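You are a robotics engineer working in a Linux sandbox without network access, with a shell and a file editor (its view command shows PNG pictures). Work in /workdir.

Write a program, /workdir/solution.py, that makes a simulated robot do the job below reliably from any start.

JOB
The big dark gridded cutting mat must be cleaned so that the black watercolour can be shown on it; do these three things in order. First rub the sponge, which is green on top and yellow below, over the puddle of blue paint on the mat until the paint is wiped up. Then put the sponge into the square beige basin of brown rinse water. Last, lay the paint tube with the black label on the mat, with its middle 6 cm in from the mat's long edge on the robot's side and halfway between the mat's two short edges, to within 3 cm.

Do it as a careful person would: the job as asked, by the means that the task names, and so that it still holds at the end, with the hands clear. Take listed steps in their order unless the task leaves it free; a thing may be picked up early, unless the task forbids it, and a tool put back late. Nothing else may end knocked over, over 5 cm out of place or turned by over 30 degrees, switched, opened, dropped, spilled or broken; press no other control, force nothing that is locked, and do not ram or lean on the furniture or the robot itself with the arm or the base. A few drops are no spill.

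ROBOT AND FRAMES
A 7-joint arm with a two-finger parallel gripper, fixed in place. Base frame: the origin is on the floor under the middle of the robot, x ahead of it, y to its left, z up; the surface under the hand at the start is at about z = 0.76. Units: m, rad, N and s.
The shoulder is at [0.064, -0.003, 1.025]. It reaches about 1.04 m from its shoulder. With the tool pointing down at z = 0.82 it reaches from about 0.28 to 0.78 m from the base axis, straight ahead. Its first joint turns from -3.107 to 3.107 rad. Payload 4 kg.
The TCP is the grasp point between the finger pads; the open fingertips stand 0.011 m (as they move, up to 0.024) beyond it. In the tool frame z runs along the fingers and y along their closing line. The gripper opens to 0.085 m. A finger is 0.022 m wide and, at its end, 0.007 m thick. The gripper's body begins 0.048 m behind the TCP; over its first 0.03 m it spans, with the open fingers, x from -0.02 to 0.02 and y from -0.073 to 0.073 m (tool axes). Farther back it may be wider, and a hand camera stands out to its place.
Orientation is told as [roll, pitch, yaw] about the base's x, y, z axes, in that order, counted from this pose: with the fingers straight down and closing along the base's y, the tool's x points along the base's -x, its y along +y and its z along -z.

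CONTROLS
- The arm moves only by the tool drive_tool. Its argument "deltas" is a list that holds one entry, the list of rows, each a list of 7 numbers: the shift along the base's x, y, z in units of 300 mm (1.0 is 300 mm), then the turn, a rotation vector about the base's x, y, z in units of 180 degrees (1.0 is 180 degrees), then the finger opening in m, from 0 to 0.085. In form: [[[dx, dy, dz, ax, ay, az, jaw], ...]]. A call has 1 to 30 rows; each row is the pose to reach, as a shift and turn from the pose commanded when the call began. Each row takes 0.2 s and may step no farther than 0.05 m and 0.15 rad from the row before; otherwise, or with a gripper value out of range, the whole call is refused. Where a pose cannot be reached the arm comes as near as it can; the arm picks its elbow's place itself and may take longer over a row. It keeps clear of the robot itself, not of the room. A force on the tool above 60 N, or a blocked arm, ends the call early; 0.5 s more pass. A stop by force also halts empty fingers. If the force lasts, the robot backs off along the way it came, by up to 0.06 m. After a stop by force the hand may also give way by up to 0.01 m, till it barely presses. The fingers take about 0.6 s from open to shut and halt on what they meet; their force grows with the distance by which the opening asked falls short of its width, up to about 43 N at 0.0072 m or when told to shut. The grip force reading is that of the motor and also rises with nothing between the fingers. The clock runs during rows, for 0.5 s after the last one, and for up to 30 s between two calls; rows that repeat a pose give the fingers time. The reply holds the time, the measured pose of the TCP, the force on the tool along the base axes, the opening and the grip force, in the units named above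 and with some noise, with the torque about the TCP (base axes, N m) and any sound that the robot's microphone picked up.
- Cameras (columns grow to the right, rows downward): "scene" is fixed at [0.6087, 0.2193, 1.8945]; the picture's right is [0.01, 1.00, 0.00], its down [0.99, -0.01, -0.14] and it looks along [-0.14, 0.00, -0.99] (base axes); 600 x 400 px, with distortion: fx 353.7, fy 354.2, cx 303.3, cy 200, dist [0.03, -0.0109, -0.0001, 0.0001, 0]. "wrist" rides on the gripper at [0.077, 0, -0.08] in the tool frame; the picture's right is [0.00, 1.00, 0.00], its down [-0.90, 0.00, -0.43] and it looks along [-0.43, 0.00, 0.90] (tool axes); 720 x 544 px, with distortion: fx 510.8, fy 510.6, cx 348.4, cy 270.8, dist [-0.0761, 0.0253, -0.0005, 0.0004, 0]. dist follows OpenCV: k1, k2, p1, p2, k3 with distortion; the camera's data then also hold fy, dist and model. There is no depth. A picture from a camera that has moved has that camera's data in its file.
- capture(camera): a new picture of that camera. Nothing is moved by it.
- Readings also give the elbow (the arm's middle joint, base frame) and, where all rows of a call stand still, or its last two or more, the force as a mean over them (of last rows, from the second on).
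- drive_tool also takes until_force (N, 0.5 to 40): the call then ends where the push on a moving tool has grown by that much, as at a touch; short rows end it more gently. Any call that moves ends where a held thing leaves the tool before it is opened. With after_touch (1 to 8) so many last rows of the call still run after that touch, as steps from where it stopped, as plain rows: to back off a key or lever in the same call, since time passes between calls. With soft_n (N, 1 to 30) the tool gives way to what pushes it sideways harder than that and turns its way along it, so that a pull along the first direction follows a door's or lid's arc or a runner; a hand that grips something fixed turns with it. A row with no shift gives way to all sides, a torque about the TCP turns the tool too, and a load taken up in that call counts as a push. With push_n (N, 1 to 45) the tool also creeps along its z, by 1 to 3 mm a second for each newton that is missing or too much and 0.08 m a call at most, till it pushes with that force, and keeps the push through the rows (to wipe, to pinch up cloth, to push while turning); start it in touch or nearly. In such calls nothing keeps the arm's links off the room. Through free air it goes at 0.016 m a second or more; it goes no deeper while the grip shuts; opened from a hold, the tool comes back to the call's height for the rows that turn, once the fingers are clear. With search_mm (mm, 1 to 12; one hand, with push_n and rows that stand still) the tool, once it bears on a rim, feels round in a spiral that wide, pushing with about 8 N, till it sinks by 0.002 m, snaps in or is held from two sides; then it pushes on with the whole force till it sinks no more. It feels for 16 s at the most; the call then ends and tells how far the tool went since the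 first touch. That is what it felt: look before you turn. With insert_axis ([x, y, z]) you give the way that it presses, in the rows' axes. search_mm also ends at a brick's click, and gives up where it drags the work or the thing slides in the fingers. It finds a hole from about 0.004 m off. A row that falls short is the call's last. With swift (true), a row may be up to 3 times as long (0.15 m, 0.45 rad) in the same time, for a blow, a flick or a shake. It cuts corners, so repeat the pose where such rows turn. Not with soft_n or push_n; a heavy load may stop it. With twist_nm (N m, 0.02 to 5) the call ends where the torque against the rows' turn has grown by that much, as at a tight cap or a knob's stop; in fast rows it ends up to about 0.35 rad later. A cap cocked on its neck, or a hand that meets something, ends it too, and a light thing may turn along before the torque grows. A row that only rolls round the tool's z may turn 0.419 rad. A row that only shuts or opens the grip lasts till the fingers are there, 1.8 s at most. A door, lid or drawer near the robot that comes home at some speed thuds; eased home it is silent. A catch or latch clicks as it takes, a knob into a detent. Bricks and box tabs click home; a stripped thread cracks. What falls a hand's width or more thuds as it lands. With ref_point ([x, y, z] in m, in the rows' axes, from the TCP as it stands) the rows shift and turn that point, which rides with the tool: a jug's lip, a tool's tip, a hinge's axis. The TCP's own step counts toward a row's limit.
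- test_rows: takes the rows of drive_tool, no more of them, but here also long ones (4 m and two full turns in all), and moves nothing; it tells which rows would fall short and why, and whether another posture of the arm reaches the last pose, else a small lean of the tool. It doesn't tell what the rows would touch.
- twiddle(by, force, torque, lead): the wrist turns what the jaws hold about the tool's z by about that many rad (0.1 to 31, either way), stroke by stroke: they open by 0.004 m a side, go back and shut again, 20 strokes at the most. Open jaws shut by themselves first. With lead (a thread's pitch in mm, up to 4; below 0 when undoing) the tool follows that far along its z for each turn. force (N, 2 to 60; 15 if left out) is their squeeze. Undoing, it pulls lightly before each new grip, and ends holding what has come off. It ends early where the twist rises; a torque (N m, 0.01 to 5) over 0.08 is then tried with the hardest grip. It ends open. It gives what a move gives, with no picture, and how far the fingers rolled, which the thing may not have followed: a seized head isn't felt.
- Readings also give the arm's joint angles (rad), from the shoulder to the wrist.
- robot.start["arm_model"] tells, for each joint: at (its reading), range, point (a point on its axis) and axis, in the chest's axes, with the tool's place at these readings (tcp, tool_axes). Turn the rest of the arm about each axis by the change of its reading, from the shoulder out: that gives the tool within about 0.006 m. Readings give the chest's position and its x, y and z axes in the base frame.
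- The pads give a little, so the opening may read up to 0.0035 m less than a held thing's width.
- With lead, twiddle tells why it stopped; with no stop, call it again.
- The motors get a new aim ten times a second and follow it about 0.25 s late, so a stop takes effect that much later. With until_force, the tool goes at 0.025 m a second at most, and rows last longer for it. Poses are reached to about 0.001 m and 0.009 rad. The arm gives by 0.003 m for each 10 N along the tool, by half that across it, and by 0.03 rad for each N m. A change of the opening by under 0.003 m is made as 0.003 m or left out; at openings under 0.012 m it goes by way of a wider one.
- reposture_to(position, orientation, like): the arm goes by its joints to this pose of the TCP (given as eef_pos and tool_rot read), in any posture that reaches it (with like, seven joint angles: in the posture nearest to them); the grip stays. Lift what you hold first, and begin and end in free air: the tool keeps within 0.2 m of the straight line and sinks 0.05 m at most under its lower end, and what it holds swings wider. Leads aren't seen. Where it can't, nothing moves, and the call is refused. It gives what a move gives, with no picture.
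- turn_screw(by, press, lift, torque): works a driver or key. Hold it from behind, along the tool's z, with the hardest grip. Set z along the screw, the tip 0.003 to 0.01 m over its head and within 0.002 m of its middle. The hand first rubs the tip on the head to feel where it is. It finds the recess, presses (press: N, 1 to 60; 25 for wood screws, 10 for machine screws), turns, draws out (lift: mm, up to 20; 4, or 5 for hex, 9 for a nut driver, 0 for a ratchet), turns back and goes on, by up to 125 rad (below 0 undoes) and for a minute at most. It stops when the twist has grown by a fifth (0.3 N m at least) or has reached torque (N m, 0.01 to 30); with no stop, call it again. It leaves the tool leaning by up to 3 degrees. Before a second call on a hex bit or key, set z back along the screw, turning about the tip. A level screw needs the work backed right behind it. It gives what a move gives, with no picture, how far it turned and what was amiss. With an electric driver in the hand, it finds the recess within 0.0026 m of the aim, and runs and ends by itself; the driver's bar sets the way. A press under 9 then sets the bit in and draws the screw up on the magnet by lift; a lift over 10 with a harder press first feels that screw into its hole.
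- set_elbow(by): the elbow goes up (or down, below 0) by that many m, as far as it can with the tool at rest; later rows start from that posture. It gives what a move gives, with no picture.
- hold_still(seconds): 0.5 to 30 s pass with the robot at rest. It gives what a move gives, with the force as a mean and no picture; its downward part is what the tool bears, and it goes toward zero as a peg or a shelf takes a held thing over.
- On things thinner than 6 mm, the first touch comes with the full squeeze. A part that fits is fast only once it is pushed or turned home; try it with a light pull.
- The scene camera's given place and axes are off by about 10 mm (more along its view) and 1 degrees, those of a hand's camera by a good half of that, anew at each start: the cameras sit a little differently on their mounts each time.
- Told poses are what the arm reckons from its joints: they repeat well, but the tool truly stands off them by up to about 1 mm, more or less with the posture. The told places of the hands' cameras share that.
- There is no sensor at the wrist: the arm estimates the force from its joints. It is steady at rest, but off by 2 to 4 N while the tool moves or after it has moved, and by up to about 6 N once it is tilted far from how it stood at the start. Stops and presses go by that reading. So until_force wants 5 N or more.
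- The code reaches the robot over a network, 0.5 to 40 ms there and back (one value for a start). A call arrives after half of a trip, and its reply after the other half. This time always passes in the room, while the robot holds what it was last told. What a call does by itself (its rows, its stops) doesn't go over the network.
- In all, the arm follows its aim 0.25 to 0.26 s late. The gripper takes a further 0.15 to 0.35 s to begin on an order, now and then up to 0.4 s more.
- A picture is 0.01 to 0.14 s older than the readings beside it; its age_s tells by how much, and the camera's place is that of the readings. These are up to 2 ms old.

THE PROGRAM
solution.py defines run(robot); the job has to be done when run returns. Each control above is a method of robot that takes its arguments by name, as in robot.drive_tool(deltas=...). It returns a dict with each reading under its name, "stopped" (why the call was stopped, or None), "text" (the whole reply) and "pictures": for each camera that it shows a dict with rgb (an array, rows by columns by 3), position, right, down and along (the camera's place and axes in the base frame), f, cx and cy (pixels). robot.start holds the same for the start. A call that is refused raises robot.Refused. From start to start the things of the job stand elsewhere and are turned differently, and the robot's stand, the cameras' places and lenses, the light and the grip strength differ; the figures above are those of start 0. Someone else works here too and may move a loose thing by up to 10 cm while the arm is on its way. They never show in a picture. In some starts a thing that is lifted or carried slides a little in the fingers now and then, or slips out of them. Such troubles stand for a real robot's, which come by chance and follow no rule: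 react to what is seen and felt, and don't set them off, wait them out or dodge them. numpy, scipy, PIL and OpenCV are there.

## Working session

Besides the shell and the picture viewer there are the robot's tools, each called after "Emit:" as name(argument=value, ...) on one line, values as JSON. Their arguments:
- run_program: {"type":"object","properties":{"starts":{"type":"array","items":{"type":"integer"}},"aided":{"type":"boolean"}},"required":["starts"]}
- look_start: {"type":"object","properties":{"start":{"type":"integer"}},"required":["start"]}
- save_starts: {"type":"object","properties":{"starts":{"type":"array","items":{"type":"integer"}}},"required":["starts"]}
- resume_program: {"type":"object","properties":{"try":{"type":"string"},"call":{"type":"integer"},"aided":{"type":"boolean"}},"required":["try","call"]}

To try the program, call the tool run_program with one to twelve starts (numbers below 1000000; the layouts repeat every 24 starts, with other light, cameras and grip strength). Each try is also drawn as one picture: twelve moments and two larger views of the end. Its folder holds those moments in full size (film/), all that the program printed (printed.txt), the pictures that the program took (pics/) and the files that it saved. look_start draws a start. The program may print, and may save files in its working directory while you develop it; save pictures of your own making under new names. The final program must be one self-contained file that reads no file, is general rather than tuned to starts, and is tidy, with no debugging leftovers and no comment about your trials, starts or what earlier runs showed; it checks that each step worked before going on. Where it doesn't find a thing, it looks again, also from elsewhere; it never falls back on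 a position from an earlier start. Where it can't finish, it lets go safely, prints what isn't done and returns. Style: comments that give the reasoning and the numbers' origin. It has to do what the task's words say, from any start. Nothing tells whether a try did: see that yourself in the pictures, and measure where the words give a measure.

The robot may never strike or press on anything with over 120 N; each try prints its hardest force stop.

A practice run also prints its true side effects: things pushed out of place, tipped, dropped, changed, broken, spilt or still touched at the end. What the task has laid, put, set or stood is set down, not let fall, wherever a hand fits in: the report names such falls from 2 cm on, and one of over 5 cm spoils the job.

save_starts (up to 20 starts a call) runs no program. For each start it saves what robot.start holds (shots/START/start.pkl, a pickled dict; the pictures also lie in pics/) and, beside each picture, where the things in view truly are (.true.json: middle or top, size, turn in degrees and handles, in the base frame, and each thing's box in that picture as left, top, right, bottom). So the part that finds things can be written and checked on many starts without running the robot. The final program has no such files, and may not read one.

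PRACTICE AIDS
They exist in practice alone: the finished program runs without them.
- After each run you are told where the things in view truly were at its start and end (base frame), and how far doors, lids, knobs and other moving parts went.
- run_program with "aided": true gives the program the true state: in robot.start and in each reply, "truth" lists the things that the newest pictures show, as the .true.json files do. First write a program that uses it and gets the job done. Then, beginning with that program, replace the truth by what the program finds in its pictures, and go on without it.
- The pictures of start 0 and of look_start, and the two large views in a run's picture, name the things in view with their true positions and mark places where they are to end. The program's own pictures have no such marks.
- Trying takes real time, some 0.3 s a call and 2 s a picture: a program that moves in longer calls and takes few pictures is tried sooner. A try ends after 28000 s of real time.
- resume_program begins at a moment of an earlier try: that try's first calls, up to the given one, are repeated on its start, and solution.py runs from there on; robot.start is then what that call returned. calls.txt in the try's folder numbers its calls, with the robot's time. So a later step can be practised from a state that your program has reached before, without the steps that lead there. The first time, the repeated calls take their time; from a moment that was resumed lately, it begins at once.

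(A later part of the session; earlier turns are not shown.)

View /workdir/runs/013_start0/film.png

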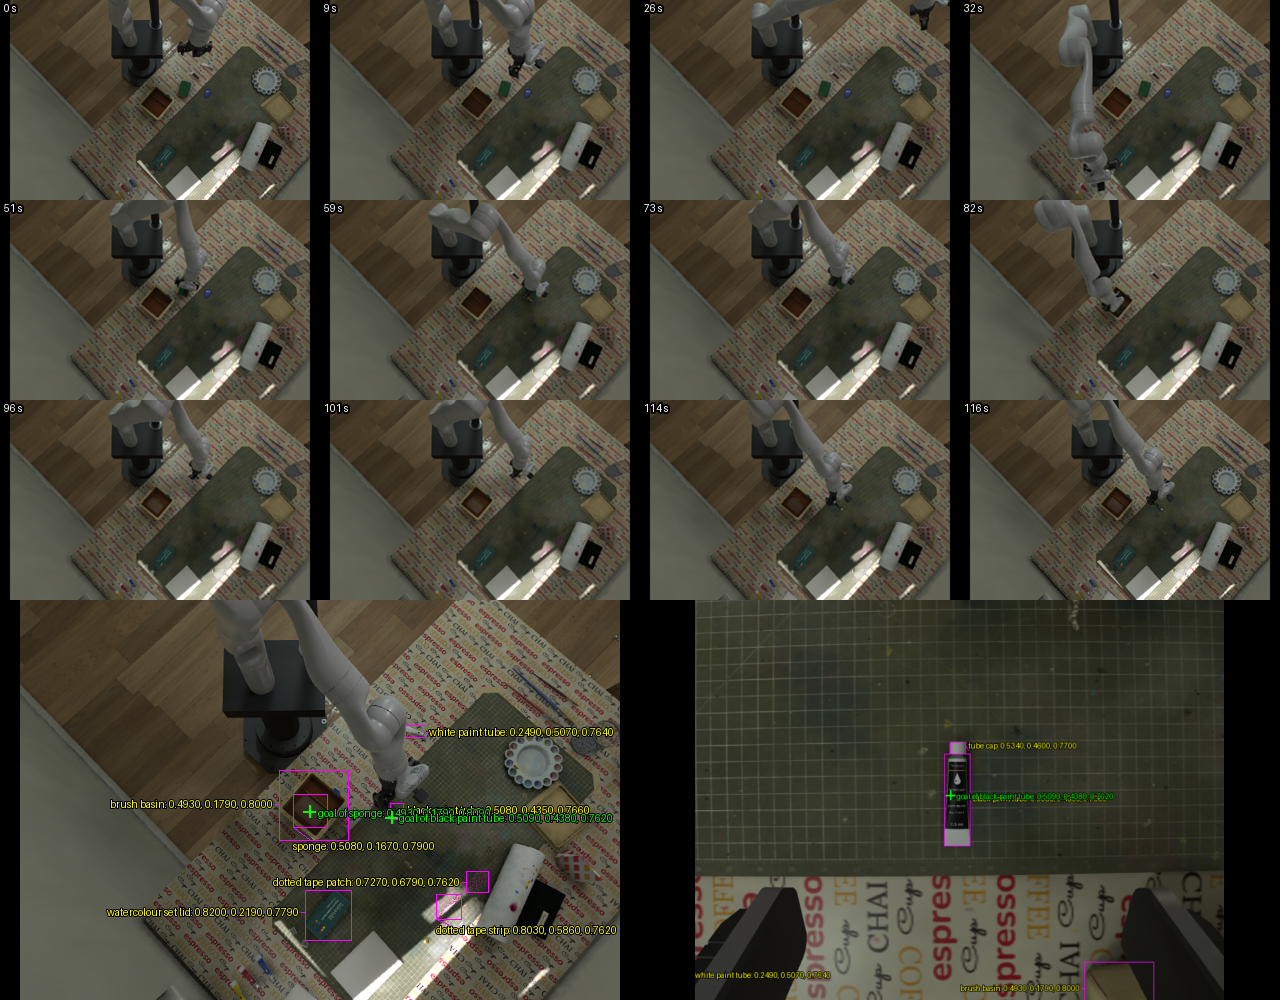

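Emit:
run_program(starts=[1,2,3,4,5,6,7,8,9,10,11,12], aided=true)

```text
start 1: the program ran to its end; ended at 121 s after 65 calls; force stops 0; side effects: none; picture: runs/014_start1/film.png
truly, at the start (base frame, m): sponge middle [0.561, 0.299, 0.776]; brush basin middle [0.704, 0.145, 0.8], turned 137.0 degrees; black paint tube middle [0.387, 0.5, 0.764], turned -45.0 degrees; cutting mat top [0.672, 0.601, 0.762], turned -45.0 degrees
truly, at the end (base frame, m): sponge middle [0.718, 0.132, 0.79]; brush basin middle [0.704, 0.145, 0.8], turned 137.0 degrees; black paint tube middle [0.578, 0.507, 0.766], turned -44.0 degrees; cutting mat top [0.672, 0.601, 0.762], turned -45.0 degrees; tube cap middle [0.603, 0.532, 0.77], turned -44.0 degrees; tube cap middle [0.335, 0.611, 0.768], turned -25.0 degrees; white paint tube middle [0.319, 0.578, 0.764], turned -25.0 degrees; dotted tape patch middle [0.797, 0.75, 0.762], turned -45.0 degrees; dotted tape strip middle [0.873, 0.657, 0.762], turned -45.0 degrees; watercolour set lid middle [0.891, 0.29, 0.779], turned to -0.0 degrees (shut 0.0, open 184.0); pocket watercolour set middle [0.891, 0.29, 0.768], turned -41.0 degrees
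truly, parts that move: watercolour set lid turns from 0 (shut) to 184 (open) degrees: -0 at the start, -0 to -0 on the way, -0 at the end
1 {sponge [0.718, 0.132, 0.799] 0.814 rel[-5, 2, 40]}
  #43 drive(6) t89 [0.714, 0.1299, 0.91] F[-0.5, -0.2, 0.3] w0.0688/0.0 {sponge [0.718, 0.132, 0.795] 0.811}
  #44 drive(2) t90 [0.6806, 0.1201, 0.9762] F[0.1, -1.0, -0.6] w0.0688/0.1 {sponge [0.718, 0.132, 0.793] 0.809}
  #45 pic
  sponge_in_basin F(0.7028 0.1451 136 s0.92) -> True  [0.0s]
> lay_tube 
  > pick black tube 
    #46 drive(3) t92 [0.6805, 0.12, 0.9754] F[0.6, -1.2, -0.6] w0.0851/0.1 {sponge [0.718, 0.132, 0.791] 0.806}
    #47 drive(12) t95 [0.3673, 0.4708, 0.925] F[-1.1, 0.1, -0.2] w0.0851/0.0
    #48 pic
    find_tube [0.388, 0.498] 0.0500 -> F(0.3861 0.4973 48 s1.96)  [1.4s]
    grasp_pose black tube F(0.3861 0.4973 48 s1.96) -> ([0.3847, 0.4957, 0.787], rly[0, 8, -132])  [0.0s]
    #49 drive(3) t97 [0.3855, 0.4951, 0.8471] F[-1.6, 0.7, 0.1] w0.0851/0.0
    #50 pic
    find_tube [0.3861, 0.4973] 0.0150 -> F(0.3861 0.4975 46 s1.86)  [1.1s]
    #51 drive(4) t100 [0.3855, 0.4956, 0.807] F[-1.5, 0.0, 0.7] w0.0405/0.0
    #52 drive(5) t102 [0.3854, 0.4954, 0.7867] F[-0.3, 0.4, 0.6] w0.0405/0.0
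    #53 drive(3) t104 [0.3855, 0.4953, 0.7869] F[-0.4, 0.4, 0.8] w0.0163/18.6 {black  [0.388, 0.499, 0.765] (-41.0, 85) rel[1, 0, 22]}
    #54 drive(5) t106 [0.3858, 0.4957, 0.8268] F[-1.1, -0.4, 0.6] w0.0163/19.2 {black  [0.389, 0.499, 0.804] (-41.0, 85) rel[1, 0, 23]}
    holds_tube  -> True  [0.0s]
  #55 drive(5) t108 [0.574, 0.505, 0.8246] F[0.1, 0.6, -0.9] w0.0163/18.7 {black  [0.577, 0.508, 0.802] (-44.0, 85) rel[1, 0, 23]}
  #56 pic
  holds_tube  -> True  [0.0s]
  > set_down [0.5738, 0.5043, 0.789] rly[0, 8, -136]
    #57 drive(1) t109 [0.574, 0.5049, 0.8244] F[0.2, 0.7, -0.7] w0.0163/18.6
    #58 drive(8) t111 [0.5746, 0.504, 0.789] F[-0.5, -0.2, 0.8] w0.0163/19.3 {black  [0.578, 0.507, 0.767] (-44.0, 85) rel[1, 0, 22]}
    #59 drive(3) t113 [0.5746, 0.504, 0.7889] F[-0.6, -0.1, 1.1] w0.0405/0.1
    #60 drive(4) t114 [0.5743, 0.5039, 0.8496] F[-0.4, 0.0, 0.1] w0.0405/0.1 {sponge [0.718, 0.132, 0.789] 0.805}
  #61 drive(3) t116 [0.5745, 0.5043, 0.9093] F[0.1, 0.0, 0.4] w0.0405/0.1
  #62 drive(3) t117 [0.5745, 0.504, 0.9105] F[-0.4, 0.0, 0.0] w0.0851/0.0 {sponge [0.718, 0.132, 0.791] 0.806}
  #63 drive(3) t119 [0.551, 0.4812, 0.9269] F[-1.0, -0.2, 0.1] w0.0851/0.1
  #64 pic
  find_tube [0.5753, 0.5057] 0.0500 -> F(0.5793 0.5036 48 s1.68)  [1.2s]
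Done: paint wiped up, sponge in the basin, black tube on the mat.
> let_go 
  #65 drive(2) t121 [0.5512, 0.4814, 0.9605] F[-1.0, -0.2, -0.6] w0.0851/0.1

start 2: the program ran to its end; ended at 127 s after 75 calls; force stops 0; side effects: none; picture: runs/014_start2/film.png
truly, at the start (base frame, m): sponge middle [0.42, 0.275, 0.776]; brush basin middle [0.757, 0.08, 0.8], turned 61.0 degrees; black paint tube middle [0.387, 0.5, 0.764], turned -45.0 degrees; cutting mat top [0.672, 0.601, 0.762], turned -45.0 degrees
truly, at the end (base frame, m): sponge middle [0.743, 0.067, 0.782]; brush basin middle [0.758, 0.082, 0.8], turned 61.0 degrees; black paint tube middle [0.574, 0.503, 0.766], turned -43.0 degrees; cutting mat top [0.672, 0.601, 0.762], turned -45.0 degrees; tube cap middle [0.599, 0.529, 0.77], turned -43.0 degrees; white paint tube middle [0.319, 0.578, 0.764], turned -25.0 degrees; dotted tape patch middle [0.797, 0.75, 0.762], turned -45.0 degrees; dotted tape strip middle [0.873, 0.657, 0.762], turned -45.0 degrees; watercolour set lid middle [0.891, 0.29, 0.779], turned to -0.0 degrees (shut 0.0, open 184.0)
truly, parts that move: watercolour set lid turns from 0 (shut) to 184 (open) degrees: -0 at the start, -0 to -0 on the way, -0 at the end
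7] w0.0684/0.0 {sponge [0.743, 0.067, 0.782] 0.798 rel[-14, 0, 55]} {brush  [0.758, 0.082, 0.8] (61.0, 0) rel[-5, -21, 39]}
  #53 drive(6) t96 [0.7452, 0.0652, 0.9102] F[-1.4, -1.3, 1.0] w0.0684/0.1
  #54 drive(2) t97 [0.7263, 0.0952, 0.9762] F[-1.4, 0.3, 1.0] w0.0684/0.1
  #55 pic
  sponge_in_basin F(0.7563 0.0798 61 s0.88) -> True  [0.0s]
> lay_tube 
  > pick black tube 
    #56 drive(3) t99 [0.7266, 0.0956, 0.9761] F[-1.8, 0.4, 0.0] w0.0852/0.0
    #57 drive(14) t103 [0.3696, 0.4704, 0.9257] F[-1.2, 1.8, 0.6] w0.0852/0.1
    #58 pic
    find_tube [0.3896, 0.4982] 0.0500 -> F(0.3879 0.4975 46 s2.01)  [1.1s]
    grasp_pose black tube F(0.3879 0.4975 46 s2.01) -> ([0.3865, 0.4959, 0.787], rly[0, 8, -133])  [0.0s]
    #59 drive(3) t105 [0.3876, 0.4949, 0.8479] F[-0.8, 0.6, 0.8] w0.0852/0.1
    #60 pic
    find_tube [0.3879, 0.4975] 0.0150 -> F(0.3886 0.4975 46 s1.92)  [0.9s]
    #61 drive(4) t109 [0.3867, 0.4963, 0.808] F[-1.7, -1.2, 0.9] w0.0408/0.0
    #62 drive(5) t110 [0.3865, 0.4963, 0.7876] F[-2.0, -1.0, 0.9] w0.0408/0.1
    #63 drive(3) t112 [0.3865, 0.4963, 0.7874] F[-2.0, -1.0, 1.0] w0.0160/17.7 {black  [0.388, 0.499, 0.765] (-43.0, 85) rel[0, -1, 23]}
    #64 drive(5) t114 [0.387, 0.4961, 0.8277] F[-1.6, 0.3, 0.4] w0.0160/17.9 {black  [0.388, 0.499, 0.805] (-43.0, 85) rel[0, -1, 23]}
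    holds_tube  -> True  [0.0s]
  #65 drive(5) t115 [0.5762, 0.504, 0.8241] F[-1.4, -0.5, 0.3] w0.0160/17.7 {black  [0.577, 0.507, 0.802] (-45.0, 85) rel[0, -1, 22]}
  #66 pic
  holds_tube  -> True  [0.0s]
  > set_down [0.5758, 0.5031, 0.789] rly[0, 8, -136]
    #67 drive(1) t116 [0.5764, 0.5033, 0.8243] F[-1.7, -0.2, 0.2] w0.0160/17.7
    #68 drive(8) t118 [0.5755, 0.5027, 0.795] F[-0.1, -0.8, 1.6] w0.0088/0.0 STOP stopped in row 7: the held thing left the tool; the commanded pose is now the measured one {black  [0.574, 0.503, 0.766] (-43.0, 84) rel[-5, -1, 29]}
    #69 drive(3) t119 [0.5755, 0.5027, 0.795] F[-0.4, -1.0, 2.3] w0.0396/0.0
    #70 drive(4) t120 [0.5762, 0.5027, 0.8488] F[-1.2, -1.3, 0.7] w0.0400/0.1
  #71 drive(3) t122 [0.5755, 0.5032, 0.9102] F[-1.7, -0.6, 0.8] w0.0400/0.0
  #72 drive(3) t123 [0.5754, 0.5029, 0.9103] F[-1.6, -0.4, 0.5] w0.0852/0.0
  #73 drive(3) t125 [0.5534, 0.4806, 0.9256] F[-0.2, -0.9, 0.9] w0.0852/0.0
  #74 pic
  find_tube [0.5773, 0.5046] 0.0500 -> F(0.5764 0.4991 48 s1.70)  [1.2s]
Done: paint wiped up, sponge in the basin, black tube on the mat.
> let_go 
  #75 drive(2) t127 [0.5525, 0.4804, 0.96] F[-3.1, -1.1, 0.0] w0.0852/0.0

start 3: the program ran to its end; ended at 116 s after 68 calls; force stops 0; side effects: none; picture: runs/014_start3/film.png
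truly, at the start (base frame, m): sponge middle [0.544, 0.296, 0.776]; brush basin middle [0.675, 0.145, 0.8], turned -20.0 degrees; black paint tube middle [0.387, 0.5, 0.764], turned -45.0 degrees; cutting mat top [0.672, 0.601, 0.762], turned -45.0 degrees
truly, at the end (base frame, m): sponge middle [0.635, 0.152, 0.79]; brush basin middle [0.666, 0.147, 0.8], turned -21.0 degrees; black paint tube middle [0.578, 0.506, 0.766], turned -44.0 degrees; cutting mat top [0.672, 0.601, 0.762], turned -45.0 degrees; tube cap middle [0.603, 0.531, 0.77], turned -44.0 degrees; white paint tube middle [0.319, 0.578, 0.764], turned -25.0 degrees; dotted tape patch middle [0.797, 0.75, 0.762], turned -45.0 degrees; dotted tape strip middle [0.873, 0.657, 0.762], turned -45.0 degrees; watercolour set lid middle [0.891, 0.29, 0.779], turned to -0.0 degrees (shut 0.0, open 184.0)
truly, parts that move: watercolour set lid turns from 0 (shut) to 184 (open) degrees: -0 at the start, -0 to -0 on the way, -0 at the end
6 drive(6) t86 [0.6459, 0.1499, 0.9102] F[0.2, -0.8, -2.9] w0.0684/0.0 {sponge [0.635, 0.152, 0.796] 0.811} {brush  [0.666, 0.147, 0.8] (-21.0, 0)}
  #47 drive(2) t88 [0.6518, 0.1152, 0.9756] F[0.2, -0.4, -0.9] w0.0684/0.1
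  #48 pic
  sponge_in_basin F(0.6641 0.1466 -21 s1.36) -> True  [0.0s]
> lay_tube 
  > pick black tube 
    #49 drive(3) t89 [0.652, 0.115, 0.9759] F[0.2, -0.2, -1.2] w0.0852/0.1 {sponge [0.635, 0.152, 0.791] 0.807}
    #50 drive(12) t92 [0.3701, 0.4703, 0.9254] F[0.5, -0.2, -1.9] w0.0852/0.1
    #51 pic
    find_tube [0.3903, 0.4979] 0.0500 -> F(0.3880 0.4972 46 s2.01)  [1.4s]
    grasp_pose black tube F(0.3880 0.4972 46 s2.01) -> ([0.3865, 0.4957, 0.787], rly[0, 8, -133])  [0.0s]
    #52 drive(4) t95 [0.3863, 0.4952, 0.8465] F[-0.5, -0.6, 1.5] w0.0852/0.2
    #53 pic
    find_tube [0.388, 0.4972] 0.0150 -> F(0.3887 0.4965 46 s2.01)  [1.1s]
    #54 drive(4) t98 [0.3865, 0.4959, 0.8065] F[0.5, -0.6, 0.1] w0.0405/0.0
    #55 drive(5) t99 [0.3868, 0.4953, 0.7868] F[-0.5, 0.2, 1.3] w0.0405/0.0
    #56 drive(3) t101 [0.3868, 0.4953, 0.7867] F[-0.4, 0.3, 1.2] w0.0165/12.0 {black  [0.389, 0.499, 0.765] (-42.0, 85) rel[1, -1, 22]}
    #57 drive(5) t102 [0.3865, 0.4957, 0.8268] F[0.2, -0.9, -1.6] w0.0165/12.5 {black  [0.388, 0.499, 0.805] (-42.0, 85) rel[0, -1, 22]}
    holds_tube  -> True  [0.0s]
  #58 drive(5) t104 [0.5756, 0.503, 0.8231] F[-0.7, 0.2, -0.2] w0.0165/12.0 {black  [0.578, 0.506, 0.801] (-44.0, 85) rel[1, 0, 22]}
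  #59 pic
  holds_tube  -> True  [0.0s]
  > set_down [0.5756, 0.5032, 0.789] rly[0, 8, -136]
    #60 drive(1) t105 [0.5753, 0.5032, 0.8233] F[-0.5, -0.1, -0.9] w0.0165/12.6
    #61 drive(8) t107 [0.5756, 0.5029, 0.7884] F[-0.7, -0.3, 2.6] w0.0165/11.9 {sponge [0.635, 0.152, 0.789] 0.805} {black  [0.578, 0.506, 0.767] (-44.0, 85) rel[1, 0, 22]}
    #62 drive(3) t108 [0.5756, 0.5029, 0.7884] F[-0.7, -0.4, 2.6] w0.0405/0.0
    #63 drive(4) t110 [0.5751, 0.5026, 0.8489] F[-0.8, -2.1, -0.2] w0.0405/0.0
  #64 drive(3) t111 [0.5754, 0.5031, 0.9094] F[-0.4, 0.7, -0.5] w0.0405/0.0 {sponge [0.635, 0.152, 0.791] 0.806}
  #65 drive(3) t113 [0.5755, 0.5032, 0.9095] F[-0.7, -0.1, 0.0] w0.0852/0.0
  #66 drive(3) t114 [0.5527, 0.4804, 0.9256] F[1.4, 0.3, -1.2] w0.0852/0.1 {sponge [0.635, 0.152, 0.789] 0.805}
  #67 pic
  find_tube [0.577, 0.5047] 0.0500 -> F(0.5808 0.5016 48 s1.79)  [1.0s]
Done: paint wiped up, sponge in the basin, black tube on the mat.
> let_go 
  #68 drive(2) t116 [0.553, 0.4807, 0.9597] F[-0.2, 0.2, -0.1] w0.0852/0.0

start 4: the program ran to its end; ended at 132 s after 79 calls; force stops 0; side effects: none; picture: runs/014_start4/film.png
truly, at the start (base frame, m): sponge middle [0.325, 0.322, 0.776]; brush basin middle [0.493, 0.128, 0.8], turned 12.0 degrees; black paint tube middle [0.316, 0.429, 0.764], turned -45.0 degrees; cutting mat top [0.601, 0.53, 0.762], turned -45.0 degrees
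truly, at the end (base frame, m): sponge middle [0.472, 0.123, 0.789]; brush basin middle [0.494, 0.128, 0.8], turned 12.0 degrees; black paint tube middle [0.508, 0.436, 0.766], turned -45.0 degrees; cutting mat top [0.601, 0.53, 0.762], turned -45.0 degrees; tube cap middle [0.533, 0.461, 0.77], turned -45.0 degrees; white paint tube middle [0.249, 0.507, 0.764], turned -25.0 degrees; dotted tape patch middle [0.727, 0.679, 0.762], turned -45.0 degrees; dotted tape strip middle [0.803, 0.586, 0.762], turned -45.0 degrees; watercolour set lid middle [0.82, 0.219, 0.779], turned to -0.0 degrees (shut 0.0, open 184.0)
truly, parts that move: watercolour set lid turns from 0 (shut) to 184 (open) degrees: -0 at the start, -0 to -0 on the way, -0 at the end
] w0.0101/0.2 STOP stopped in row 8: the force on the tool changed by as much as was asked; the commanded pose now lies on the row's line, as far along as the tool got
      #57 drive(3) t104 [0.3168, 0.4262, 0.7917] F[-0.8, -0.3, -1.2] w0.0400/0.0
      #58 drive(4) t105 [0.3162, 0.426, 0.847] F[-0.3, -1.7, -1.5] w0.0400/0.0
    #59 drive(3) t106 [0.3161, 0.4253, 0.9097] F[-0.4, -1.0, -0.3] w0.0400/0.0
    #60 drive(3) t108 [0.3164, 0.4258, 0.9096] F[-0.1, 0.5, -1.4] w0.0848/0.0
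    #61 drive(3) t109 [0.2949, 0.4028, 0.9257] F[-0.8, -0.2, -2.0] w0.0848/0.0 {sponge [0.472, 0.123, 0.789] 0.805}
    #62 pic
    find_tube [0.318, 0.4273] 0.0500 -> F(0.3200 0.4256 44 s1.76)  [1.3s]
    grasp_pose black tube F(0.3200 0.4256 44 s1.76) -> ([0.3184, 0.4242, 0.787], rly[0, 8, -136])  [0.0s]
    #63 drive(3) t112 [0.3188, 0.4252, 0.8464] F[-0.1, -1.4, -1.3] w0.0848/0.0
    #64 pic
    find_tube [0.32, 0.4256] 0.0150 -> F(0.3202 0.4240 44 s1.82)  [0.7s]
    #65 drive(4) t114 [0.3182, 0.4247, 0.8062] F[0.3, -0.1, -1.1] w0.0400/0.0
    #66 drive(5) t115 [0.3183, 0.4246, 0.7866] F[-0.8, -1.6, -1.2] w0.0400/0.2
    #67 drive(3) t118 [0.3182, 0.4247, 0.7868] F[-0.8, -1.4, -1.1] w0.0165/19.0
    #68 drive(5) t119 [0.3179, 0.4247, 0.8268] F[-1.1, 0.7, -1.0] w0.0165/18.7 {black  [0.319, 0.427, 0.805] (-45.0, 85) rel[-1, -1, 22]}
    holds_tube  -> True  [0.0s]
  #69 drive(5) t121 [0.5058, 0.4338, 0.8234] F[0.1, -1.3, -1.2] w0.0165/19.2 {black  [0.507, 0.436, 0.802] (-45.0, 86) rel[-1, -1, 22]}
  #70 pic
  holds_tube  -> True  [0.0s]
  > set_down [0.5055, 0.4331, 0.789] rly[0, 8, -136]
    #71 drive(1) t121 [0.5058, 0.4333, 0.824] F[-0.1, -0.6, 0.3] w0.0165/18.8
    #72 drive(8) t124 [0.5059, 0.4335, 0.7887] F[0.1, -0.1, 0.5] w0.0165/18.6 {black  [0.507, 0.436, 0.767] (-45.0, 85) rel[-1, -1, 22]}
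    #73 drive(3) t125 [0.5059, 0.4335, 0.7887] F[0.3, 0.1, 0.1] w0.0400/0.1
    #74 drive(4) t126 [0.5058, 0.4332, 0.8492] F[-0.2, -0.2, 0.2] w0.0400/0.0
  #75 drive(3) t128 [0.5056, 0.4334, 0.9096] F[-0.3, 0.2, -1.8] w0.0400/0.0 {sponge [0.472, 0.123, 0.791] 0.806}
  #76 drive(3) t129 [0.5058, 0.4335, 0.9099] F[-0.4, 0.4, -1.7] w0.0851/0.1
  #77 drive(3) t130 [0.4828, 0.4113, 0.9252] F[-0.6, -0.1, -0.7] w0.0851/0.1 {sponge [0.472, 0.123, 0.789] 0.805}
  #78 pic
  find_tube [0.507, 0.4346] 0.0500 -> F(0.5110 0.4308 48 s1.31)  [1.0s]
Done: paint wiped up, sponge in the basin, black tube on the mat.
> let_go 
  #79 drive(2) t132 [0.4826, 0.4106, 0.9594] F[-0.9, -2.6, -2.5] w0.0851/0.1

start 5: the program ran to its end; ended at 112 s after 65 calls; force stops 0; side effects: none; picture: runs/014_start5/film.png
truly, at the start (base frame, m): sponge middle [0.464, 0.289, 0.776]; brush basin middle [0.591, 0.075, 0.8], turned 70.0 degrees; black paint tube middle [0.351, 0.394, 0.764], turned -45.0 degrees; cutting mat top [0.636, 0.495, 0.762], turned -45.0 degrees
truly, at the end (base frame, m): sponge middle [0.578, 0.053, 0.782]; brush basin middle [0.592, 0.078, 0.8], turned 70.0 degrees; black paint tube middle [0.542, 0.4, 0.766], turned -51.0 degrees; cutting mat top [0.636, 0.495, 0.762], turned -45.0 degrees; tube cap middle [0.57, 0.422, 0.77], turned -51.0 degrees; tube cap middle [0.299, 0.505, 0.768], turned -25.0 degrees; white paint tube middle [0.284, 0.472, 0.764], turned -25.0 degrees; dotted tape patch middle [0.762, 0.644, 0.762], turned -45.0 degrees; dotted tape strip middle [0.838, 0.551, 0.762], turned -45.0 degrees; watercolour set lid middle [0.855, 0.184, 0.779], turned to -0.0 degrees (shut 0.0, open 184.0)
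truly, parts that move: watercolour set lid turns from 0 (shut) to 184 (open) degrees: -0 at the start, -0 to -0 on the way, -0 at the end
0.5822, 0.0596, 0.8377] F[0.8, 0.4, -1.6] w0.0480/4.2 {sponge [0.586, 0.058, 0.813] 0.831 rel[-1, 0, 25]}
  #42 drive(3) t80 [0.5822, 0.0596, 0.8378] F[1.1, 0.2, 0.3] w0.0678/0.1 {sponge [0.579, 0.053, 0.782] 0.798 rel[-13, 8, 54]} {brush  [0.592, 0.078, 0.8] (70.0, 0) rel[-5, -20, 38]}
  #43 drive(6) t82 [0.5826, 0.0593, 0.9097] F[0.9, -0.2, -1.8] w0.0678/0.0
  #44 drive(2) t83 [0.5587, 0.0852, 0.9752] F[1.1, 0.6, -1.3] w0.0678/0.0
  #45 pic
  sponge_in_basin F(0.5917 0.0757 70 s0.93) -> True  [0.0s]
> lay_tube 
  > pick black tube 
    #46 drive(3) t84 [0.5594, 0.0853, 0.9752] F[0.9, 0.4, -0.3] w0.0851/0.0
    #47 drive(10) t87 [0.3309, 0.3645, 0.9253] F[1.7, -0.6, -1.4] w0.0851/0.0
    #48 pic
    find_tube [0.3531, 0.3915] 0.0500 -> F(0.3524 0.3932 46 s1.82)  [1.2s]
    grasp_pose black tube F(0.3524 0.3932 46 s1.82) -> ([0.3509, 0.3917, 0.787], rly[0, 8, -133])  [0.0s]
    #49 drive(3) t90 [0.3499, 0.3914, 0.846] F[1.3, -2.2, -1.0] w0.0851/0.0
    #50 pic
    find_tube [0.3524, 0.3932] 0.0150 -> F(0.3538 0.3922 46 s1.80)  [0.9s]
    #51 drive(4) t92 [0.3501, 0.3911, 0.8068] F[0.1, 0.3, -0.5] w0.0406/0.1
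    #52 drive(5) t94 [0.3504, 0.3918, 0.7865] F[0.3, 0.8, -0.3] w0.0406/0.0
    #53 drive(3) t96 [0.3504, 0.3918, 0.7864] F[0.4, 0.9, -0.2] w0.0163/16.0
    #54 drive(5) t98 [0.3502, 0.3916, 0.8265] F[0.8, -0.7, -1.4] w0.0163/16.7 {black  [0.351, 0.393, 0.805] (-44.0, 85) rel[-1, 0, 22]}
    holds_tube  -> True  [0.0s]
  #55 drive(5) t99 [0.5399, 0.3987, 0.8226] F[-1.5, 0.9, -0.7] w0.0163/15.7 {black  [0.542, 0.4, 0.801] (-51.0, 85) rel[-1, 0, 22]}
  #56 pic
  holds_tube  -> True  [0.0s]
  > set_down [0.5403, 0.3987, 0.789] rly[0, 8, -140]
    #57 drive(1) t100 [0.5399, 0.3987, 0.824] F[-0.5, -0.4, -1.2] w0.0163/16.0
    #58 drive(8) t102 [0.5398, 0.3986, 0.7888] F[0.8, -0.2, -1.7] w0.0163/16.2 {black  [0.542, 0.4, 0.767] (-51.0, 85) rel[-1, 0, 22]}
    #59 drive(3) t104 [0.5399, 0.3986, 0.7889] F[0.8, -0.1, -1.6] w0.0400/0.2
    #60 drive(4) t105 [0.5397, 0.3981, 0.8486] F[1.5, -0.5, -2.1] w0.0400/0.1
  #61 drive(3) t106 [0.5392, 0.3985, 0.9102] F[-0.5, 0.3, -1.7] w0.0400/0.0
  #62 drive(3) t108 [0.5394, 0.3986, 0.9103] F[-0.3, 0.4, -2.0] w0.0851/0.0
  #63 drive(3) t110 [0.5156, 0.3776, 0.925] F[1.7, -1.2, -1.8] w0.0851/0.1
  #64 pic
  find_tube [0.5419, 0.4] 0.0500 -> F(0.5450 0.3956 42 s1.57)  [1.3s]
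Done: paint wiped up, sponge in the basin, black tube on the mat.
> let_go 
  #65 drive(2) t112 [0.5152, 0.3777, 0.9595] F[1.6, 0.0, -2.0] w0.0851/0.0

start 6: the program ran to its end; ended at 111 s after 65 calls; force stops 0; side effects: spilled 3 ml or g; something was spilt; picture: runs/014_start6/film.png
truly, at the start (base frame, m): sponge middle [0.368, 0.22, 0.776]; brush basin middle [0.576, 0.211, 0.8], turned 44.0 degrees; black paint tube middle [0.387, 0.429, 0.764], turned -45.0 degrees; cutting mat top [0.672, 0.531, 0.762], turned -45.0 degrees; white paint tube middle [0.32, 0.507, 0.764], turned -25.0 degrees; tube cap middle [0.335, 0.54, 0.768], turned -25.0 degrees; tube cap middle [0.412, 0.455, 0.768], turned -45.0 degrees
truly, at the end (base frame, m): sponge middle [0.557, 0.198, 0.782]; brush basin middle [0.577, 0.213, 0.8], turned 44.0 degrees; black paint tube middle [0.578, 0.435, 0.766], turned -49.0 degrees; cutting mat top [0.672, 0.531, 0.762], turned -45.0 degrees; tube cap middle [0.605, 0.458, 0.77], turned -49.0 degrees; tube cap middle [0.335, 0.54, 0.768], turned -25.0 degrees; white paint tube middle [0.32, 0.507, 0.764], turned -25.0 degrees; dotted tape patch middle [0.797, 0.679, 0.762], turned -45.0 degrees; dotted tape strip middle [0.873, 0.586, 0.762], turned -45.0 degrees; watercolour set lid middle [0.891, 0.219, 0.779], turned to -0.0 degrees (shut 0.0, open 184.0); pocket watercolour set middle [0.891, 0.22, 0.768], turned -41.0 degrees
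truly, parts that move: watercolour set lid turns from 0 (shut) to 184 (open) degrees: -0 at the start, -0 to -0 on the way, -0 at the end
{sponge [0.564, 0.198, 0.813] 0.831 rel[-1, -1, 25]}
  #42 drive(3) t80 [0.5604, 0.2008, 0.838] F[0.7, -0.2, 0.1] w0.0684/0.0 {sponge [0.557, 0.198, 0.782] 0.798 rel[-12, 5, 55]} {brush  [0.577, 0.213, 0.8] (44.0, 0) rel[-5, -20, 38]}
  #43 drive(6) t82 [0.5604, 0.2012, 0.9107] F[-0.3, 0.2, -0.8] w0.0684/0.0
  #44 drive(2) t83 [0.5525, 0.2349, 0.9762] F[-0.9, 0.0, 0.6] w0.0684/0.0
  #45 pic
  sponge_in_basin F(0.5759 0.2112 43 s0.93) -> True  [0.0s]
> lay_tube 
  > pick black tube 
    #46 drive(3) t84 [0.5525, 0.235, 0.9762] F[-0.9, -0.3, 1.2] w0.0853/0.1
    #47 drive(12) t87 [0.3663, 0.4012, 0.9258] F[-0.6, -0.1, 0.6] w0.0853/0.1
    #48 pic
    find_tube [0.3884, 0.4272] 0.0500 -> F(0.3884 0.4274 46 s1.82)  [1.0s]
    grasp_pose black tube F(0.3884 0.4274 46 s1.82) -> ([0.387, 0.4259, 0.787], rly[0, 8, -133])  [0.0s]
    #49 drive(3) t90 [0.3867, 0.4254, 0.8465] F[-0.2, 0.1, 0.0] w0.0853/0.0
    #50 pic
    find_tube [0.3884, 0.4274] 0.0150 -> F(0.3884 0.4274 46 s1.76)  [1.1s]
    #51 drive(4) t92 [0.3869, 0.4252, 0.8073] F[-0.1, 0.2, 1.1] w0.0403/0.1
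    #52 drive(5) t94 [0.3865, 0.4257, 0.7873] F[0.4, 0.7, 0.9] w0.0403/0.1
    #53 drive(3) t96 [0.3866, 0.4257, 0.7873] F[-0.2, 0.3, 0.4] w0.0161/19.1 {black  [0.388, 0.428, 0.765] (-43.0, 85) rel[-1, 0, 22]}
    #54 drive(5) t98 [0.3871, 0.4254, 0.8275] F[-0.2, -0.6, -1.3] w0.0161/19.2 {black  [0.389, 0.428, 0.805] (-43.0, 85) rel[0, 0, 23]}
    holds_tube  -> True  [0.0s]
  #55 drive(5) t99 [0.5751, 0.433, 0.8241] F[-0.2, -0.1, -0.2] w0.0161/18.5 {black  [0.577, 0.435, 0.802] (-49.0, 86) rel[0, 0, 22]}
  #56 pic
  holds_tube  -> True  [0.0s]
  > set_down [0.5756, 0.4335, 0.789] rly[0, 8, -140]
    #57 drive(1) t100 [0.5754, 0.4332, 0.824] F[-0.8, 0.0, 0.2] w0.0161/18.8
    #58 drive(8) t102 [0.5755, 0.4331, 0.7889] F[0.0, -0.3, 1.3] w0.0161/19.0 {black  [0.577, 0.435, 0.767] (-49.0, 85) rel[-1, 0, 22]}
    #59 drive(3) t104 [0.5754, 0.4332, 0.789] F[-0.2, -0.1, 0.5] w0.0400/0.0
    #60 drive(4) t105 [0.5757, 0.4327, 0.8494] F[-0.2, 0.4, 0.0] w0.0400/0.0
  #61 drive(3) t106 [0.5752, 0.4333, 0.9102] F[0.7, 0.0, 0.3] w0.0400/0.0
  #62 drive(3) t108 [0.5753, 0.4331, 0.9102] F[0.9, 0.2, 0.5] w0.0853/0.0
  #63 drive(3) t109 [0.551, 0.4127, 0.9262] F[-1.0, 0.3, 0.0] w0.0853/0.0
  #64 pic
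  find_tube [0.5772, 0.4349] 0.0500 -> F(0.5794 0.4316 42 s1.60)  [1.3s]
Done: paint wiped up, sponge in the basin, black tube on the mat.
> let_go 
  #65 drive(2) t111 [0.5511, 0.4125, 0.9597] F[0.0, -0.3, -0.5] w0.0853/0.1

start 7: the program ran to its end; ended at 117 s after 65 calls; force stops 0; side effects: none; picture: runs/014_start7/film.png
truly, at the start (base frame, m): sponge middle [0.249, 0.303, 0.776]; brush basin middle [0.61, 0.083, 0.8], turned -93.0 degrees; black paint tube middle [0.316, 0.429, 0.764], turned -45.0 degrees; cutting mat top [0.601, 0.531, 0.762], turned -45.0 degrees
truly, at the end (base frame, m): sponge middle [0.613, 0.105, 0.79]; brush basin middle [0.61, 0.082, 0.8], turned -92.0 degrees; black paint tube middle [0.507, 0.435, 0.766], turned -46.0 degrees; cutting mat top [0.601, 0.531, 0.762], turned -45.0 degrees; tube cap middle [0.532, 0.46, 0.77], turned -46.0 degrees; tube cap middle [0.264, 0.54, 0.768], turned -25.0 degrees; white paint tube middle [0.249, 0.507, 0.764], turned -25.0 degrees; dotted tape patch middle [0.726, 0.679, 0.762], turned -45.0 degrees; dotted tape strip middle [0.802, 0.586, 0.762], turned -45.0 degrees; watercolour set lid middle [0.82, 0.219, 0.779], turned to -0.0 degrees (shut 0.0, open 184.0)
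truly, parts that move: watercolour set lid turns from 0 (shut) to 184 (open) degrees: -0 at the start, -0 to -0 on the way, -0 at the end
0.613, 0.105, 0.797] 0.813 rel[-4, -3, 41]}
  #43 drive(6) t88 [0.6081, 0.1016, 0.9107] F[0.3, 0.3, 0.1] w0.0684/0.1
  #44 drive(2) t89 [0.5768, 0.0862, 0.9767] F[0.3, -1.8, -1.1] w0.0684/0.1 {sponge [0.613, 0.105, 0.795] 0.811}
  #45 pic
  sponge_in_basin F(0.6103 0.0832 -93 s0.94) -> True  [0.0s]
> lay_tube 
  > pick black tube 
    #46 drive(3) t90 [0.577, 0.0864, 0.9757] F[-0.4, -1.7, -1.8] w0.0851/0.0 {sponge [0.613, 0.105, 0.791] 0.807}
    #47 drive(11) t93 [0.2974, 0.4014, 0.9257] F[-0.1, -2.2, -0.8] w0.0851/0.1 {sponge [0.613, 0.105, 0.789] 0.805}
    #48 pic
    find_tube [0.3186, 0.4272] 0.0500 -> F(0.3177 0.4272 46 s1.93)  [1.2s]
    grasp_pose black tube F(0.3177 0.4272 46 s1.93) -> ([0.3162, 0.4256, 0.787], rly[0, 8, -133])  [0.0s]
    #49 drive(3) t96 [0.3163, 0.4256, 0.8462] F[-0.5, -0.5, -1.0] w0.0851/0.0
    #50 pic
    find_tube [0.3177, 0.4272] 0.0150 -> F(0.3174 0.4272 46 s1.87)  [1.1s]
    #51 drive(4) t98 [0.3157, 0.4264, 0.8068] F[-1.0, -0.1, -0.4] w0.0403/0.0
    #52 drive(5) t100 [0.3163, 0.4256, 0.7867] F[-0.2, 0.5, 0.5] w0.0403/0.0
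    #53 drive(3) t101 [0.3167, 0.4258, 0.7875] F[-0.8, -0.3, 0.6] w0.0160/17.2 {black  [0.318, 0.428, 0.766] (-43.0, 86) rel[0, -1, 22]}
    #54 drive(5) t103 [0.3165, 0.4258, 0.8272] F[0.4, -0.4, -1.5] w0.0160/17.3 {black  [0.318, 0.428, 0.806] (-43.0, 86) rel[0, 0, 21]}
    holds_tube  -> True  [0.0s]
  #55 drive(5) t105 [0.5048, 0.4343, 0.8237] F[0.3, -1.4, -0.6] w0.0160/17.0 {black  [0.507, 0.436, 0.803] (-46.0, 86) rel[0, 0, 21]}
  #56 pic
  holds_tube  -> True  [0.0s]
  > set_down [0.5045, 0.4337, 0.789] rly[0, 8, -136]
    #57 drive(1) t106 [0.5048, 0.4343, 0.8238] F[0.3, -1.4, -0.7] w0.0160/16.3
    #58 drive(8) t108 [0.504, 0.4345, 0.7885] F[-1.3, -0.2, -0.4] w0.0160/17.5 {black  [0.506, 0.436, 0.767] (-46.0, 86) rel[-1, 0, 22]}
    #59 drive(3) t110 [0.5041, 0.4344, 0.7886] F[-1.3, -0.1, -0.4] w0.0400/0.1 {black  [0.507, 0.435, 0.766] (-46.0, 84) rel[-1, 2, 23]}
    #60 drive(4) t111 [0.5051, 0.4345, 0.8494] F[0.9, -0.1, -1.5] w0.0400/0.1
  #61 drive(3) t112 [0.504, 0.4345, 0.9098] F[-1.6, -1.8, 0.5] w0.0400/0.1
  #62 drive(3) t114 [0.504, 0.4346, 0.9096] F[-1.4, -1.8, 0.6] w0.0851/0.0
  #63 drive(3) t115 [0.4822, 0.4114, 0.9256] F[-0.4, -1.9, -1.6] w0.0851/0.0
  #64 pic
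  find_tube [0.506, 0.4352] 0.0500 -> F(0.5083 0.4321 46 s1.65)  [1.3s]
Done: paint wiped up, sponge in the basin, black tube on the mat.
> let_go 
  #65 drive(2) t117 [0.4815, 0.4117, 0.9595] F[-0.2, 0.2, -0.6] w0.0851/0.1

start 8: the program ran to its end; ended at 152 s after 89 calls; force stops 0; side effects: none; picture: runs/014_start8/film.png
truly, at the start (base frame, m): sponge middle [0.435, 0.36, 0.776]; brush basin middle [0.506, 0.06, 0.8], turned -151.0 degrees; black paint tube middle [0.316, 0.429, 0.764], turned -45.0 degrees; cutting mat top [0.601, 0.53, 0.762], turned -45.0 degrees
truly, at the end (base frame, m): sponge middle [0.519, 0.07, 0.782]; brush basin middle [0.504, 0.059, 0.8], turned -151.0 degrees; black paint tube middle [0.507, 0.438, 0.766], turned -45.0 degrees; cutting mat top [0.601, 0.53, 0.762], turned -45.0 degrees; tube cap middle [0.532, 0.463, 0.77], turned -45.0 degrees; tube cap middle [0.264, 0.54, 0.768], turned -25.0 degrees; white paint tube middle [0.249, 0.507, 0.764], turned -25.0 degrees; dotted tape patch middle [0.727, 0.679, 0.762], turned -45.0 degrees; dotted tape strip middle [0.803, 0.586, 0.762], turned -45.0 degrees; watercolour set lid middle [0.82, 0.219, 0.779], turned to -0.0 degrees (shut 0.0, open 184.0)
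truly, parts that move: watercolour set lid turns from 0 (shut) to 184 (open) degrees: -0 at the start, -0 to -0 on the way, -0 at the end
0.1
      #66 drive(8) t120 [0.3162, 0.4254, 0.7919] F[-2.6, -2.0, 1.7] w0.0093/0.0 STOP stopped in row 8: the force on the tool changed by as much as was asked; the commanded pose now lies on the row's line, as far along as the tool got
      #67 drive(3) t121 [0.3157, 0.4261, 0.7916] F[-2.6, 0.1, 1.3] w0.0403/0.1
      #68 drive(4) t123 [0.3153, 0.4268, 0.8464] F[-0.8, 0.9, -0.3] w0.0403/0.0
    #69 drive(3) t124 [0.3152, 0.4262, 0.9101] F[-1.1, -1.0, 1.0] w0.0403/0.0
    #70 drive(3) t126 [0.3152, 0.4262, 0.9099] F[-1.1, -1.0, 0.9] w0.0849/0.1
    #71 drive(3) t127 [0.2928, 0.404, 0.9253] F[-0.1, 0.1, 0.7] w0.0849/0.0
    #72 pic
    find_tube [0.317, 0.4279] 0.0500 -> F(0.3194 0.4246 46 s1.98)  [1.2s]
    grasp_pose black tube F(0.3194 0.4246 46 s1.98) -> ([0.3179, 0.4231, 0.787], rly[0, 8, -134])  [0.0s]
    #73 drive(3) t129 [0.3173, 0.4243, 0.8469] F[-1.9, -1.0, -0.1] w0.0849/0.1
    #74 pic
    find_tube [0.3194, 0.4246] 0.0150 -> F(0.3194 0.4253 45 s2.00)  [0.8s]
    #75 drive(4) t132 [0.3172, 0.4237, 0.8066] F[-0.9, 0.5, 0.9] w0.0400/0.0
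    #76 drive(5) t134 [0.3174, 0.4239, 0.7864] F[0.2, -0.8, 0.4] w0.0400/0.0
    #77 drive(3) t136 [0.3174, 0.424, 0.7866] F[0.2, -0.7, 0.5] w0.0164/18.2
    #78 drive(5) t137 [0.3175, 0.4239, 0.8266] F[1.1, 0.1, 0.4] w0.0164/18.2 {black  [0.32, 0.427, 0.805] (-42.0, 85) rel[1, 0, 22]}
    holds_tube  -> True  [0.0s]
  #79 drive(5) t139 [0.5037, 0.4353, 0.8238] F[-1.5, 1.5, -0.3] w0.0164/18.6 {black  [0.506, 0.438, 0.802] (-44.0, 85) rel[0, 0, 22]}
  #80 pic
  holds_tube  -> True  [0.0s]
  > set_down [0.504, 0.4339, 0.789] rly[0, 8, -136]
    #81 drive(1) t139 [0.5034, 0.4351, 0.824] F[-0.4, -0.5, 0.0] w0.0164/17.9
    #82 drive(8) t142 [0.5029, 0.4343, 0.7884] F[-0.9, -0.2, 0.0] w0.0164/18.4 {black  [0.505, 0.437, 0.767] (-44.0, 85) rel[0, -1, 22]}
    #83 drive(3) t143 [0.5038, 0.4351, 0.7887] F[-0.6, 0.1, -0.4] w0.0403/0.0 {black  [0.507, 0.438, 0.766] (-45.0, 84) rel[1, 0, 23]}
    #84 drive(4) t145 [0.5032, 0.4344, 0.8489] F[-3.1, -1.0, 1.7] w0.0403/0.0
  #85 drive(3) t146 [0.5032, 0.4346, 0.9098] F[-0.3, -2.0, -1.1] w0.0403/0.1
  #86 drive(3) t148 [0.5032, 0.4348, 0.9097] F[-0.3, -1.9, -1.1] w0.0853/0.0
  #87 drive(3) t150 [0.4807, 0.4126, 0.9244] F[-0.8, -1.8, 1.9] w0.0853/0.0
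  #88 pic
  find_tube [0.5055, 0.4353] 0.0500 -> F(0.5078 0.4353 46 s1.84)  [1.3s]
Done: paint wiped up, sponge in the basin, black tube on the mat.
> let_go 
  #89 drive(2) t152 [0.4805, 0.4126, 0.959] F[-1.1, 0.4, 1.9] w0.0853/0.0

start 9: the program ran to its end; ended at 114 s after 65 calls; force stops 0; side effects: none; picture: runs/014_start9/film.png
truly, at the start (base frame, m): sponge middle [0.538, 0.313, 0.776]; brush basin middle [0.681, 0.169, 0.8], turned -132.0 degrees; black paint tube middle [0.351, 0.535, 0.764], turned -45.0 degrees; cutting mat top [0.636, 0.637, 0.762], turned -45.0 degrees
truly, at the end (base frame, m): sponge middle [0.689, 0.182, 0.782]; brush basin middle [0.678, 0.166, 0.8], turned -132.0 degrees; black paint tube middle [0.543, 0.543, 0.766], turned -42.0 degrees; cutting mat top [0.636, 0.637, 0.762], turned -45.0 degrees; tube cap middle [0.567, 0.569, 0.77], turned -42.0 degrees; white paint tube middle [0.284, 0.614, 0.764], turned -25.0 degrees; dotted tape strip middle [0.838, 0.692, 0.762], turned -45.0 degrees; dotted tape patch middle [0.762, 0.785, 0.762], turned -45.0 degrees; watercolour set lid middle [0.855, 0.325, 0.779], turned to -0.0 degrees (shut 0.0, open 184.0)
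truly, parts that move: watercolour set lid turns from 0 (shut) to 184 (open) degrees: -0 at the start, -0 to -0 on the way, -0 at the end
0.812] 0.83 rel[1, -1, 26]}
  #42 drive(3) t83 [0.6881, 0.1842, 0.8374] F[-1.1, 0.1, -0.7] w0.0683/0.1 {sponge [0.689, 0.182, 0.782] 0.798 rel[-9, 1, 55]} {brush  [0.678, 0.166, 0.8] (-132.0, 0) rel[-3, 20, 38]}
  #43 drive(6) t85 [0.6881, 0.1839, 0.9097] F[-1.4, -0.7, -1.2] w0.0683/0.0
  #44 drive(2) t86 [0.6535, 0.1915, 0.9753] F[-1.8, -0.6, -0.2] w0.0683/0.0
  #45 pic
  sponge_in_basin F(0.6791 0.1690 -132 s0.91) -> True  [0.0s]
> lay_tube 
  > pick black tube 
    #46 drive(3) t88 [0.6536, 0.1915, 0.9752] F[-1.8, -0.4, -0.3] w0.0853/0.0
    #47 drive(12) t91 [0.3291, 0.5038, 0.9254] F[-1.5, -1.6, -0.5] w0.0853/0.0
    #48 pic
    find_tube [0.3511, 0.5315] 0.0500 -> F(0.3504 0.5311 48 s1.84)  [1.2s]
    grasp_pose black tube F(0.3504 0.5311 48 s1.84) -> ([0.349, 0.5295, 0.787], rly[0, 8, -132])  [0.0s]
    #49 drive(3) t93 [0.3487, 0.5291, 0.8466] F[-1.0, 1.3, -0.5] w0.0853/0.0
    #50 pic
    find_tube [0.3504, 0.5311] 0.0150 -> F(0.3518 0.5327 46 s1.69)  [0.8s]
    #51 drive(4) t96 [0.3481, 0.5291, 0.8066] F[-1.6, -1.3, 0.0] w0.0405/0.0
    #52 drive(5) t97 [0.3481, 0.5296, 0.7865] F[-1.3, -1.3, 1.6] w0.0405/0.1
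    #53 drive(3) t99 [0.348, 0.5295, 0.7865] F[-1.2, -1.3, 1.6] w0.0167/25.8 {black  [0.353, 0.535, 0.765] (-42.0, 85) rel[4, 0, 22]}
    #54 drive(5) t100 [0.3485, 0.5292, 0.8267] F[-1.2, 0.0, -1.6] w0.0167/25.6 {black  [0.353, 0.534, 0.805] (-42.0, 85) rel[3, 0, 22]}
    holds_tube  -> True  [0.0s]
  #55 drive(5) t102 [0.5381, 0.5382, 0.8233] F[-0.4, -0.9, -1.1] w0.0165/25.9 {black  [0.543, 0.543, 0.802] (-42.0, 85) rel[4, 0, 22]}
  #56 pic
  holds_tube  -> True  [0.0s]
  > set_down [0.5386, 0.5386, 0.789] rly[0, 8, -132]
    #57 drive(1) t103 [0.5381, 0.5381, 0.8236] F[-0.4, -0.8, -0.9] w0.0165/25.7
    #58 drive(8) t105 [0.5381, 0.5379, 0.7884] F[-1.1, -1.1, -0.2] w0.0165/26.0 {black  [0.543, 0.543, 0.767] (-42.0, 85) rel[4, 0, 22]}
    #59 drive(3) t106 [0.5381, 0.5378, 0.7883] F[-1.1, -1.1, -0.2] w0.0405/0.0
    #60 drive(4) t108 [0.5382, 0.5373, 0.8482] F[0.5, -1.2, -1.0] w0.0405/0.1
  #61 drive(3) t109 [0.5385, 0.5381, 0.9096] F[0.0, -0.8, -0.2] w0.0405/0.2
  #62 drive(3) t111 [0.5383, 0.5382, 0.9099] F[-0.3, -0.8, -0.1] w0.0853/0.0
  #63 drive(3) t112 [0.5166, 0.5136, 0.9261] F[-1.0, -0.2, -0.7] w0.0853/0.1
  #64 pic
  find_tube [0.54, 0.5401] 0.0500 -> F(0.5433 0.5375 51 s1.45)  [1.3s]
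Done: paint wiped up, sponge in the basin, black tube on the mat.
> let_go 
  #65 drive(2) t114 [0.5166, 0.513, 0.9595] F[0.3, 0.1, 0.5] w0.0853/0.0

start 10: the program ran to its end; ended at 116 s after 65 calls; force stops 0; side effects: none; picture: runs/014_start10/film.png
truly, at the start (base frame, m): sponge middle [0.245, 0.283, 0.776]; brush basin middle [0.651, -0.015, 0.8], turned 123.0 degrees; black paint tube middle [0.316, 0.429, 0.764], turned -45.0 degrees; cutting mat top [0.601, 0.531, 0.762], turned -45.0 degrees; tube cap middle [0.341, 0.455, 0.768], turned -45.0 degrees; white paint tube middle [0.249, 0.507, 0.764], turned -25.0 degrees; tube cap middle [0.264, 0.54, 0.768], turned -25.0 degrees
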